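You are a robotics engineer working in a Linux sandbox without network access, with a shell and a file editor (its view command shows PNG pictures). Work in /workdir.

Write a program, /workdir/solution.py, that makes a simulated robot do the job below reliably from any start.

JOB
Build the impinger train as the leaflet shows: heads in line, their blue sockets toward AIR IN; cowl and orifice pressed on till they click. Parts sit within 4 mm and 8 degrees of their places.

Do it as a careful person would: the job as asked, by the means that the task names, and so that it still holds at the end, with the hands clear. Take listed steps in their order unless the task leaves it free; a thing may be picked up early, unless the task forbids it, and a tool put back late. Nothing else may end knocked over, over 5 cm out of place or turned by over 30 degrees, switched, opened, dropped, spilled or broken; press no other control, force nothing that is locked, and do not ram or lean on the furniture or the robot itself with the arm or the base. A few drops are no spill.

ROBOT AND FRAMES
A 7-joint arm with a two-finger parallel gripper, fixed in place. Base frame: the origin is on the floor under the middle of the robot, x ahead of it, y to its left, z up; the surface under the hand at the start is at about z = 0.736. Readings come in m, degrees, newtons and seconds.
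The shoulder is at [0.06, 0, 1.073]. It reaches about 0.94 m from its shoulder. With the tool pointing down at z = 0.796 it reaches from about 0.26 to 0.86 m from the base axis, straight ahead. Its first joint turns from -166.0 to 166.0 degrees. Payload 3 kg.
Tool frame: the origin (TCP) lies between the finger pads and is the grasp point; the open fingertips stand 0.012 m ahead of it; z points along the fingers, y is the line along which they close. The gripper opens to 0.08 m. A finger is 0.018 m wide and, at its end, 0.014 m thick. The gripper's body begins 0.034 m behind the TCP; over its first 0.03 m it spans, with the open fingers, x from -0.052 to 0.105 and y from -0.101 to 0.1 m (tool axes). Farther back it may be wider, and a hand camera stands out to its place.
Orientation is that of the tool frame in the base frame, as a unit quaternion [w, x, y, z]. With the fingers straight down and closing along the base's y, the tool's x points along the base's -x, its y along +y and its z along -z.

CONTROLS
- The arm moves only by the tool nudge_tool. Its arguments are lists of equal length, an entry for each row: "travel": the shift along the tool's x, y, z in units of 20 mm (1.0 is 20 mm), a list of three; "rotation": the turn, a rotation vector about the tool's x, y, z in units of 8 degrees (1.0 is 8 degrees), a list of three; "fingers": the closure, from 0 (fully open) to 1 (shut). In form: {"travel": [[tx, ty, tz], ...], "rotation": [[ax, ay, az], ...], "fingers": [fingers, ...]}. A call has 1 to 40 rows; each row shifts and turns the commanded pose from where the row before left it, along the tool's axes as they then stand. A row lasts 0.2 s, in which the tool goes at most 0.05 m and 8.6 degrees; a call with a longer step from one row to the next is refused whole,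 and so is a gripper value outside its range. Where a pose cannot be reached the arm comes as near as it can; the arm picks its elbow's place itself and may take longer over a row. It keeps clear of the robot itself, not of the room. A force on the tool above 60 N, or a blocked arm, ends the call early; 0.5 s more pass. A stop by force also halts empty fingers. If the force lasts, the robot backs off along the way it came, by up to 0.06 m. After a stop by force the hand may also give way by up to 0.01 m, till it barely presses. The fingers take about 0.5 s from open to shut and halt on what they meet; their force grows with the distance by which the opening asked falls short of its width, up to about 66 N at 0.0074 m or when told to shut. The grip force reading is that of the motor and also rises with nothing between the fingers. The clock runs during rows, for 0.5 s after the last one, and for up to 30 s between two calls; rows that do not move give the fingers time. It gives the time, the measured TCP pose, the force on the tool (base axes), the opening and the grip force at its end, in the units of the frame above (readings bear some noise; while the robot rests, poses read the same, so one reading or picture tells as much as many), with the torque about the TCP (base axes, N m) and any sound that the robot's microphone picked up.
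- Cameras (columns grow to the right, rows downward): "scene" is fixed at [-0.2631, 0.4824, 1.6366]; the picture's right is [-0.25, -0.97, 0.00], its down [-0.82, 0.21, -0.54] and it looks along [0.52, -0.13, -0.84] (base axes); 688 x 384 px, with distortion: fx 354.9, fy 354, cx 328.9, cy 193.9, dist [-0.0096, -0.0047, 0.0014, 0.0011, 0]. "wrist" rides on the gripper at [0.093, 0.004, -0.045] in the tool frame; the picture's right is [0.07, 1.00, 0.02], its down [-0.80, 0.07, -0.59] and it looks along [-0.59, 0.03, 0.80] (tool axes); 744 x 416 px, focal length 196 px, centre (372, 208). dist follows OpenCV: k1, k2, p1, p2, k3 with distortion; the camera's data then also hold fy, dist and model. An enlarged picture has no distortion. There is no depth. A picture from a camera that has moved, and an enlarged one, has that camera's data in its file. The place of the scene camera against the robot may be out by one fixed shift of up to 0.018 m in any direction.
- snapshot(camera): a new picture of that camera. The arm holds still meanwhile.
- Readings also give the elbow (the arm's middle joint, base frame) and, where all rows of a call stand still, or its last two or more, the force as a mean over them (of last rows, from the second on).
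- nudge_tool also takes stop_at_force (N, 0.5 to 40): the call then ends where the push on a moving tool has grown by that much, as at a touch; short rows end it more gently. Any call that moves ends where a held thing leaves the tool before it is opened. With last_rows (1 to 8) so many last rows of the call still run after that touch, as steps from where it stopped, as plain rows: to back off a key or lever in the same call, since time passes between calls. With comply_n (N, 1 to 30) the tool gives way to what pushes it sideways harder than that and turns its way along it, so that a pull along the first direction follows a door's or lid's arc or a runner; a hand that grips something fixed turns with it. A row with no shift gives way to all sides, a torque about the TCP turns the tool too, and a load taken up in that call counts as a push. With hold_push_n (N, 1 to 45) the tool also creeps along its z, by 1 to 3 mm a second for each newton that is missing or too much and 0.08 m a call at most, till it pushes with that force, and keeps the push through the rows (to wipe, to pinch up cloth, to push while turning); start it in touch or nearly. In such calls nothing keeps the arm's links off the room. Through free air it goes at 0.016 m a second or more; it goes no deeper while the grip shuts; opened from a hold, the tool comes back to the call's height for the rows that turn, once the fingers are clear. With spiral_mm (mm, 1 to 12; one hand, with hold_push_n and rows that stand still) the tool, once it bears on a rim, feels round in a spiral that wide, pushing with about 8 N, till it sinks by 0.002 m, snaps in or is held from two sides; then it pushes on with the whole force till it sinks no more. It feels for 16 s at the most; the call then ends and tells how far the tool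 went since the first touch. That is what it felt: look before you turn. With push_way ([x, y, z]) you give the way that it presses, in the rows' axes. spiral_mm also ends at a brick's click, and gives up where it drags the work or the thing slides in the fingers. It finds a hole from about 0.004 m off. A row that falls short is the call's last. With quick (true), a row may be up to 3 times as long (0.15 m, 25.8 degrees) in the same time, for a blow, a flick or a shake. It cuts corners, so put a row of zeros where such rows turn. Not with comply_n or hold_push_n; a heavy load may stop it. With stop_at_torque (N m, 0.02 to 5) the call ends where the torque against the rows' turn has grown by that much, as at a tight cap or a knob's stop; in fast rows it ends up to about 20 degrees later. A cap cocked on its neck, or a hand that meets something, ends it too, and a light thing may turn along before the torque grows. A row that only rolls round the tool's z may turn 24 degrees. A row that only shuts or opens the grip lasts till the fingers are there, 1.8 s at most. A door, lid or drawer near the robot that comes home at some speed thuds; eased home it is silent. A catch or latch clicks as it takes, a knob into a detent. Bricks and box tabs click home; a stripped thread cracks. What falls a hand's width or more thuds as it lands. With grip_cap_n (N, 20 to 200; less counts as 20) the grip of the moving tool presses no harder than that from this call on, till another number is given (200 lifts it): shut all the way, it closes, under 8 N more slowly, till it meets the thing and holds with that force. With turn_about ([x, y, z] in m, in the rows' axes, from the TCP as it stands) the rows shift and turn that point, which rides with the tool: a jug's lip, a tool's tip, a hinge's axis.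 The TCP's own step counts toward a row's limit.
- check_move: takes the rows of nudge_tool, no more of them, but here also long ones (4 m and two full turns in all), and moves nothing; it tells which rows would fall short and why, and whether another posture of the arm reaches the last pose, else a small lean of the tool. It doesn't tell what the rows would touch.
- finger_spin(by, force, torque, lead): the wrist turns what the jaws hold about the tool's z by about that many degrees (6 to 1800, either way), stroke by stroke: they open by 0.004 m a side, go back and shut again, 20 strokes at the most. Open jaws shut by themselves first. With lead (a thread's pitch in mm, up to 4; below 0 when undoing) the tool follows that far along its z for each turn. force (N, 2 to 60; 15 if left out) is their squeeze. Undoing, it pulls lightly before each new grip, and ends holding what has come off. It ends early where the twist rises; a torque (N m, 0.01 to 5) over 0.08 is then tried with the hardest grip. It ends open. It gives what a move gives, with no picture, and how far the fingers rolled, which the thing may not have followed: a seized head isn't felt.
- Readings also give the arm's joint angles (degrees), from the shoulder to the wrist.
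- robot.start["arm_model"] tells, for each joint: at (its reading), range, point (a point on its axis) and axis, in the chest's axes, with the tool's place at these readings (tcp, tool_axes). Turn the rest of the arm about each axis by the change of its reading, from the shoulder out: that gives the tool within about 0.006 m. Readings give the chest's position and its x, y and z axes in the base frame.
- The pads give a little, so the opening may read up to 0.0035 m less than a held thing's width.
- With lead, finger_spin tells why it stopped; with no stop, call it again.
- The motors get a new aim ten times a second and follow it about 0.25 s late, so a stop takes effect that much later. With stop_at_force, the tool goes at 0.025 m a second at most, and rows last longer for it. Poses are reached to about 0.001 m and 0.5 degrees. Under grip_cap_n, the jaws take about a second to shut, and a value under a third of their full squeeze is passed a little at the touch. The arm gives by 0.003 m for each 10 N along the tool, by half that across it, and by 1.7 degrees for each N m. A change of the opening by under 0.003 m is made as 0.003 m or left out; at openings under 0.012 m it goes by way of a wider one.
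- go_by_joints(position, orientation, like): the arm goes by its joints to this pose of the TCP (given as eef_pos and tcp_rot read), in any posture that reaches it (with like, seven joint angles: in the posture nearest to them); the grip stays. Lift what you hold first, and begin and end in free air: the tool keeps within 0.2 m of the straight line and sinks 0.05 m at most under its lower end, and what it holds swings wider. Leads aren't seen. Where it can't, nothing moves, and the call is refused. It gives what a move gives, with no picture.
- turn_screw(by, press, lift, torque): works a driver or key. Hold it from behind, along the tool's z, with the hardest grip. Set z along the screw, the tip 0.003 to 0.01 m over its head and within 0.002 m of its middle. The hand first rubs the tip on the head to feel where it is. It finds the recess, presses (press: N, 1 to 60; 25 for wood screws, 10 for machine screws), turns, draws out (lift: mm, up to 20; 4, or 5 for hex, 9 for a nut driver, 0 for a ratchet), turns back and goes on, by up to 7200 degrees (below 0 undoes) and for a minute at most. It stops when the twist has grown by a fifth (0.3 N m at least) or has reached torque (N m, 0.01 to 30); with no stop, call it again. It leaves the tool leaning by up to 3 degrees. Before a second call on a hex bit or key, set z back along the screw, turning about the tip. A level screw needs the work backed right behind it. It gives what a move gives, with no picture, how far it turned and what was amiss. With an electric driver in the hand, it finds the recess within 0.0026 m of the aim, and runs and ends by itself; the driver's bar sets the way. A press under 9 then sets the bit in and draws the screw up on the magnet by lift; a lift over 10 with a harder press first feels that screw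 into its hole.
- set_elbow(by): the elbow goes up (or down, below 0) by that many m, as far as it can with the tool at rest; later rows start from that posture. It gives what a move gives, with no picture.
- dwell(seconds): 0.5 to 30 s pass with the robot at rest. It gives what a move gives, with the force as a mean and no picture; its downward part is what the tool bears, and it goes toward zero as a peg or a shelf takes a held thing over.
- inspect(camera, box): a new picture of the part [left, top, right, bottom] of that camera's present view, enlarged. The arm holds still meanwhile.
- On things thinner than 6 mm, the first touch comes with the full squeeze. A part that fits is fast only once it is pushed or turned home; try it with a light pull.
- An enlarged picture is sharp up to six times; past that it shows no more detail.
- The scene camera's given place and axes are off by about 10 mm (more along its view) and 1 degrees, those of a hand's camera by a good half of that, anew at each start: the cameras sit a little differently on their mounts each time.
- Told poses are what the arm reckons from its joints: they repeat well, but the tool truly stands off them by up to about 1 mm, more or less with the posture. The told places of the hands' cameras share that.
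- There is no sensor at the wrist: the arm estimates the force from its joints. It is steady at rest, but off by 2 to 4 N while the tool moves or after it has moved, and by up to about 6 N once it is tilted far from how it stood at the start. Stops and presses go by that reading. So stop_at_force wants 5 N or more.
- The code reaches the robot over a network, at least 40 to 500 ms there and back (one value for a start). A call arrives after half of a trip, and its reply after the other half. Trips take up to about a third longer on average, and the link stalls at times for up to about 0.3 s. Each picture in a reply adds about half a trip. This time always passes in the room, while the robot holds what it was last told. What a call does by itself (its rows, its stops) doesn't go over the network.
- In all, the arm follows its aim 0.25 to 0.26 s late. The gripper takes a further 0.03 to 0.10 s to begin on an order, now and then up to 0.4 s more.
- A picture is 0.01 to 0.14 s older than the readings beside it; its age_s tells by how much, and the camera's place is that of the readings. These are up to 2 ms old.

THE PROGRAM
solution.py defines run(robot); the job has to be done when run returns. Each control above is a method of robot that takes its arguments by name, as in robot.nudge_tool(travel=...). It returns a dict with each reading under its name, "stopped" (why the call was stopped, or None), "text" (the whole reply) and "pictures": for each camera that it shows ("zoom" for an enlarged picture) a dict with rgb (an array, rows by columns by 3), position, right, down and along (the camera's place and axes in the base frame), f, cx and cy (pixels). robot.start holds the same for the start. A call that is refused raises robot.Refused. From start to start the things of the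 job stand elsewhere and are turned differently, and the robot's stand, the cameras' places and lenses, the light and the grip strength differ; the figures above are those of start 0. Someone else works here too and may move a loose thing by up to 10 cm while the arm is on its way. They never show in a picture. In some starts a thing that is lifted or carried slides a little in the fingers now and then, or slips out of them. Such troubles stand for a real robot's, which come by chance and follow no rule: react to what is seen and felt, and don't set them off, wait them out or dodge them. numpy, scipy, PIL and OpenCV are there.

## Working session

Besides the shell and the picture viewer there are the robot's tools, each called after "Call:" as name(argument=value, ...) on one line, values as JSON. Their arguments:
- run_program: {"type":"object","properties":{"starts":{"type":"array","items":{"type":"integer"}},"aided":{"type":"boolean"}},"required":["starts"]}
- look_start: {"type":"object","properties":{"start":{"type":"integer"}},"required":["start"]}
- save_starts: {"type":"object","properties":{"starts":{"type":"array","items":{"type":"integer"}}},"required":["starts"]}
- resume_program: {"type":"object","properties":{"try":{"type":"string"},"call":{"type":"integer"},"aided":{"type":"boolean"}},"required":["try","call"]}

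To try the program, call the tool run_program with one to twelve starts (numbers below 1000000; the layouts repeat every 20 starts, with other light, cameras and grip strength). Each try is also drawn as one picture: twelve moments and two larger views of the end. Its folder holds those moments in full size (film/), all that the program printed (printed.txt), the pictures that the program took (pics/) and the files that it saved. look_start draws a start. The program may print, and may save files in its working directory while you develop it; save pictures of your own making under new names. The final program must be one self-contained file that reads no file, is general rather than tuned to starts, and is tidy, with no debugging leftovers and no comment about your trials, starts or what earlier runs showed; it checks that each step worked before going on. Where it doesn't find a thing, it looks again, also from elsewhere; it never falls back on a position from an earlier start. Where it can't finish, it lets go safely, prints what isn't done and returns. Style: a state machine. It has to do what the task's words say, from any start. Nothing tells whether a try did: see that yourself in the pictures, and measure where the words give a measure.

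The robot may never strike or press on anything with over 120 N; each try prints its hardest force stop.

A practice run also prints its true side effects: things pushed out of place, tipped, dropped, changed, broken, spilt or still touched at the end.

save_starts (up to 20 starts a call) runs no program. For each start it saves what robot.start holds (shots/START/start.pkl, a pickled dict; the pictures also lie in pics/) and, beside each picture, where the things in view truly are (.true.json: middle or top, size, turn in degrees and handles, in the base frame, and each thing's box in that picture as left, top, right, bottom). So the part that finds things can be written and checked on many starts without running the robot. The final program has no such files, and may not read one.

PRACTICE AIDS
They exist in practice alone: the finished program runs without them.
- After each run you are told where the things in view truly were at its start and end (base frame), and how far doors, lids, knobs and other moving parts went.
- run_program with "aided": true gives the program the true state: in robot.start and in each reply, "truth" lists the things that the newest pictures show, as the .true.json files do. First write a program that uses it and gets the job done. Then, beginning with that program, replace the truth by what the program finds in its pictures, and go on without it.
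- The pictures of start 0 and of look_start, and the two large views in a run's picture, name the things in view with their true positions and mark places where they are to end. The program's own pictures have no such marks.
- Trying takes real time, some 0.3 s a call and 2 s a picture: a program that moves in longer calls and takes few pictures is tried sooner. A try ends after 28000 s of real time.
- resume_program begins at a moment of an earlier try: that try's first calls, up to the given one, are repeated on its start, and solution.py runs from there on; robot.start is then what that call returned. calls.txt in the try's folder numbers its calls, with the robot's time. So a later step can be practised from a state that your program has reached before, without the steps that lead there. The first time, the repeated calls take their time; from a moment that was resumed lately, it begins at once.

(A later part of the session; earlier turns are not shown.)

View /workdir/tmp/s87.png

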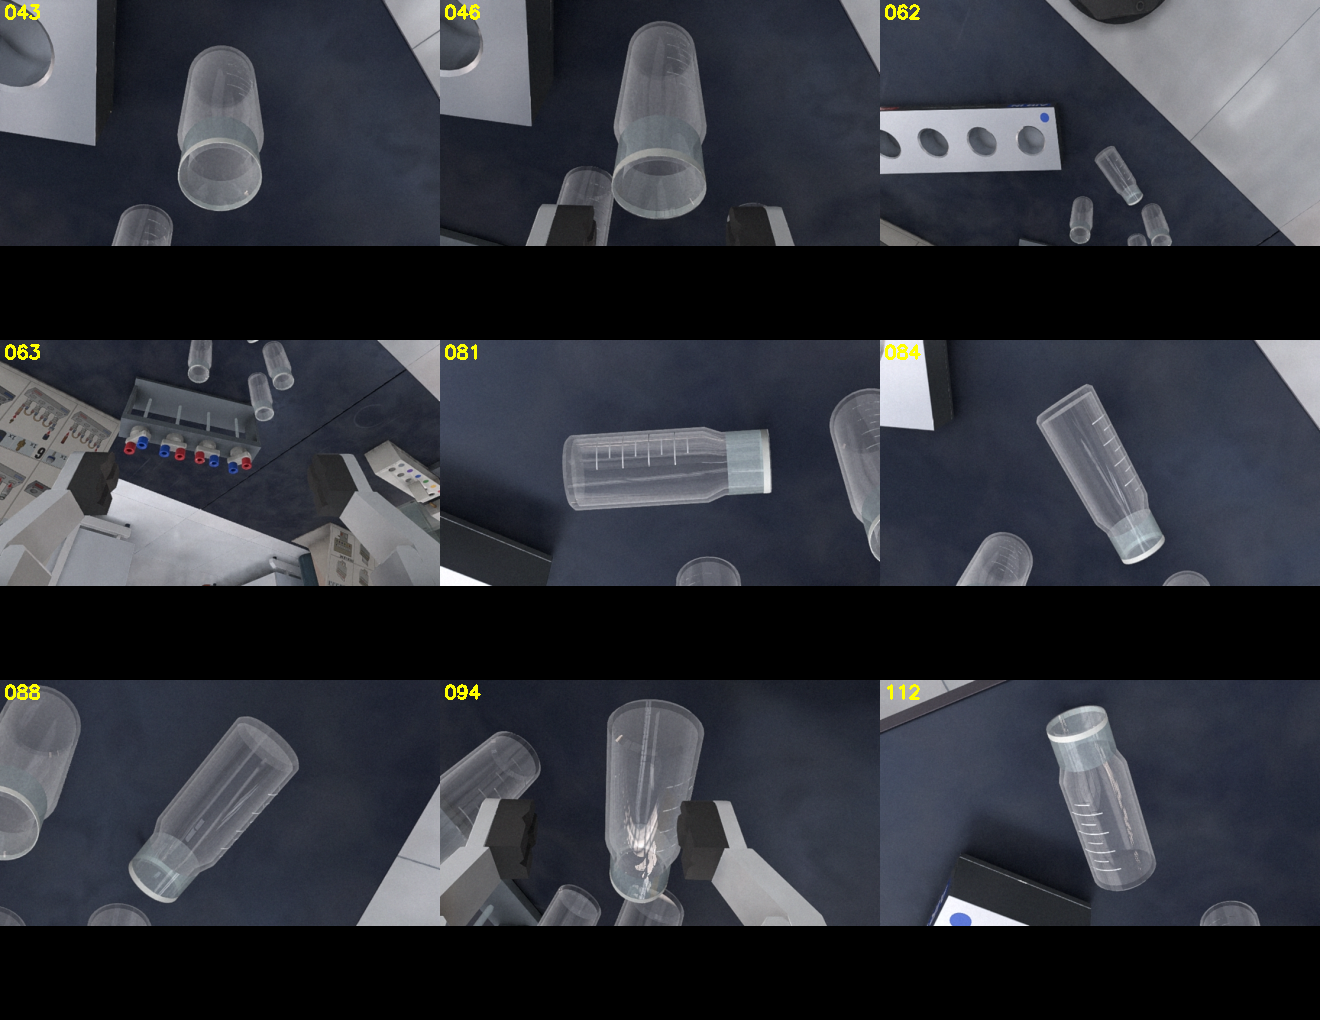

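View /workdir/tmp/s88.png

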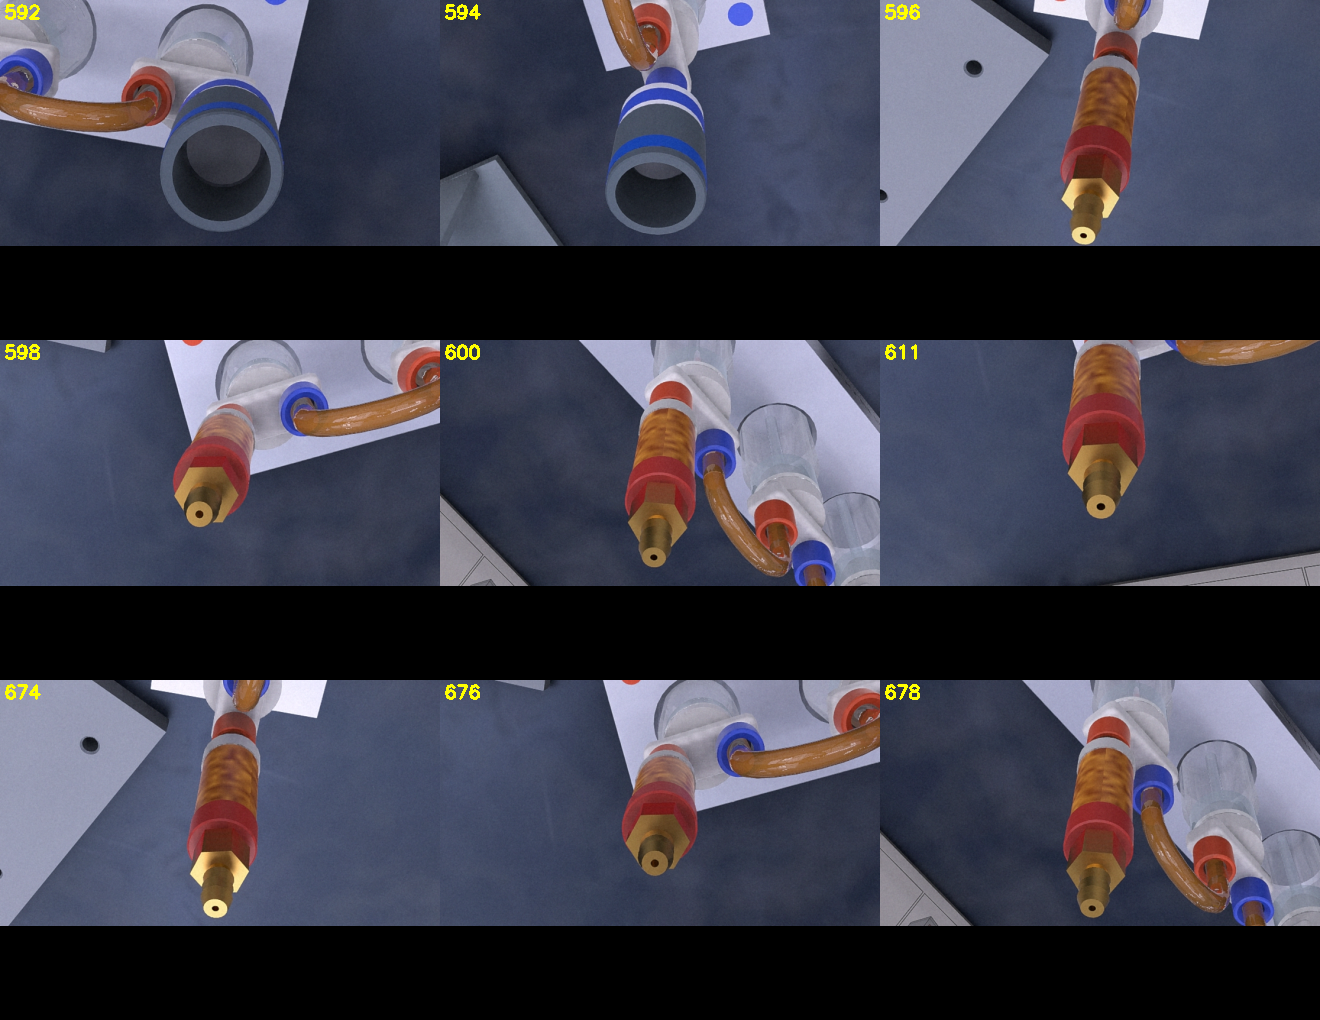

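```bash
cd /workdir && python3 - <<'P'
import numpy as np
# block (x,y,yaw); heads from AIR IN (x,y,yaw); links (x,y,yaw); cowl xy; orifice xy   [mm, deg; true values of run 034]
D={82:(None,[(312,409,-37),(368,369,-36),(424,329,-36),(479,289,-36)],[(340,388,-35),(396,349,-35),(451,309,144)],(302,417),(490,281)),
83:((523,192,-76),[(499,288,-75),(515,225,-76),(532,159,-77),(549,95,-75)],[(507,256,-75),(524,192,105),(541,127,-75)],(496,300),(553,83)),
84:((503,118,-71),[(471,208,-71),(493,148,-71),(514,87,-71),(534,26,-70)],[(482,178,111),(504,117,-71),(524,56,108)],(467,219),(538,15)),
85:((492,112,-115),[(537,207,-115),(508,144,-117),(478,80,-115),(447,17,-116)],[(523,175,-114),(493,112,-116),(462,48,-116)],(543,219),(442,5)),
86:((519,144,-96),[(530,243,-97),(523,178,-97),(517,111,-96),(508,45,-96)],[(527,211,84),(520,144,-96),(512,78,-99)],(532,256),(507,32)),
87:((407,313,-19),[(306,349,-19),(374,325,-20),(442,302,-19),(509,277,-19)],[(340,337,161),(408,314,162),(476,290,160)],(293,354),(522,273)),
88:((525,151,-64),[(483,240,-65),(512,181,-64),(541,121,-64),(568,62,-64)],[(497,211,117),(527,151,-65),(554,92,114)],(478,252),(573,50)),
89:((381,397,12),[(274,374,12),(346,390,12),(419,405,13),(490,421,13)],[(310,383,-168),(382,397,-170),(455,412,-168)],(260,372),(504,425)),
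90:((423,398,-90),[(424,505,-90),(423,435,-91),(423,362,-89),(425,291,-89)],[(424,470,89),(423,399,-90),(424,327,-88)],(424,518),(425,278)),
91:((513,101,-113),[(553,194,-112),(528,133,-114),(501,69,-114),(474,8,-111)],[(541,163,66),(514,101,-113),(487,38,-114)],(559,206),(470,-5)),
92:((430,367,-4),[(330,374,-4),(398,370,-4),(464,364,-5),(531,359,-5)],[(364,372,177),(431,367,175),(498,362,175)],(318,375),(544,358)),
93:((557,48,-80),[(541,150,-80),(552,82,-80),(564,13,-80),(574,-54,-79)],[(546,115,-81),(558,47,-80),(569,-20,98)],(539,163),(576,-67))}
for s,(b,H,L,c,o) in D.items():
    H,L=np.array(H,float),np.array(L,float); d=H[3,:2]-H[0,:2]
    b=b or (*H[:,:2].mean(0),np.degrees(np.arctan2(d[1],d[0])))
    u=np.array([np.cos(np.radians(b[2])),np.sin(np.radians(b[2]))]); p=np.linalg.norm(d)/3; at=lambda k:np.array(b[:2])+k*p*u
    e=[np.linalg.norm(x-at(k)) for x,k in zip([*H[:,:2],*L[:,:2],np.array(c),np.array(o)],[-1.5,-.5,.5,1.5,-1,0,1,-1.69,1.69])]
    print(s,'worst mm %.1f'%max(e),'head deg %.0f'%abs((H[:,2]-b[2]+180)%360-180).max(),'link deg %.0f'%abs((L[:,2]-b[2]+90)%180-90).max())
P
cmp solution.py runs/034_start93/solution.py && echo "solution.py is the tested build"; grep -n -i "trial\|earlier run\|debug\|start [0-9]\|runs/\|todo" solution.py; cat runs/034_start*/printed.txt | sort | uniq -c
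```

```text
82 worst mm 1.0 head deg 1 link deg 1
83 worst mm 2.8 head deg 1 link deg 1
84 worst mm 1.7 head deg 1 link deg 2
85 worst mm 1.5 head deg 2 link deg 1
86 worst mm 1.5 head deg 1 link deg 3
87 worst mm 1.7 head deg 1 link deg 1
88 worst mm 2.0 head deg 1 link deg 2
89 worst mm 2.4 head deg 1 link deg 2
90 worst mm 2.1 head deg 1 link deg 2
91 worst mm 2.1 head deg 2 link deg 1
92 worst mm 1.6 head deg 1 link deg 1
93 worst mm 2.2 head deg 1 link deg 2
solution.py is the tested build
     12 The impinger train is built.
```

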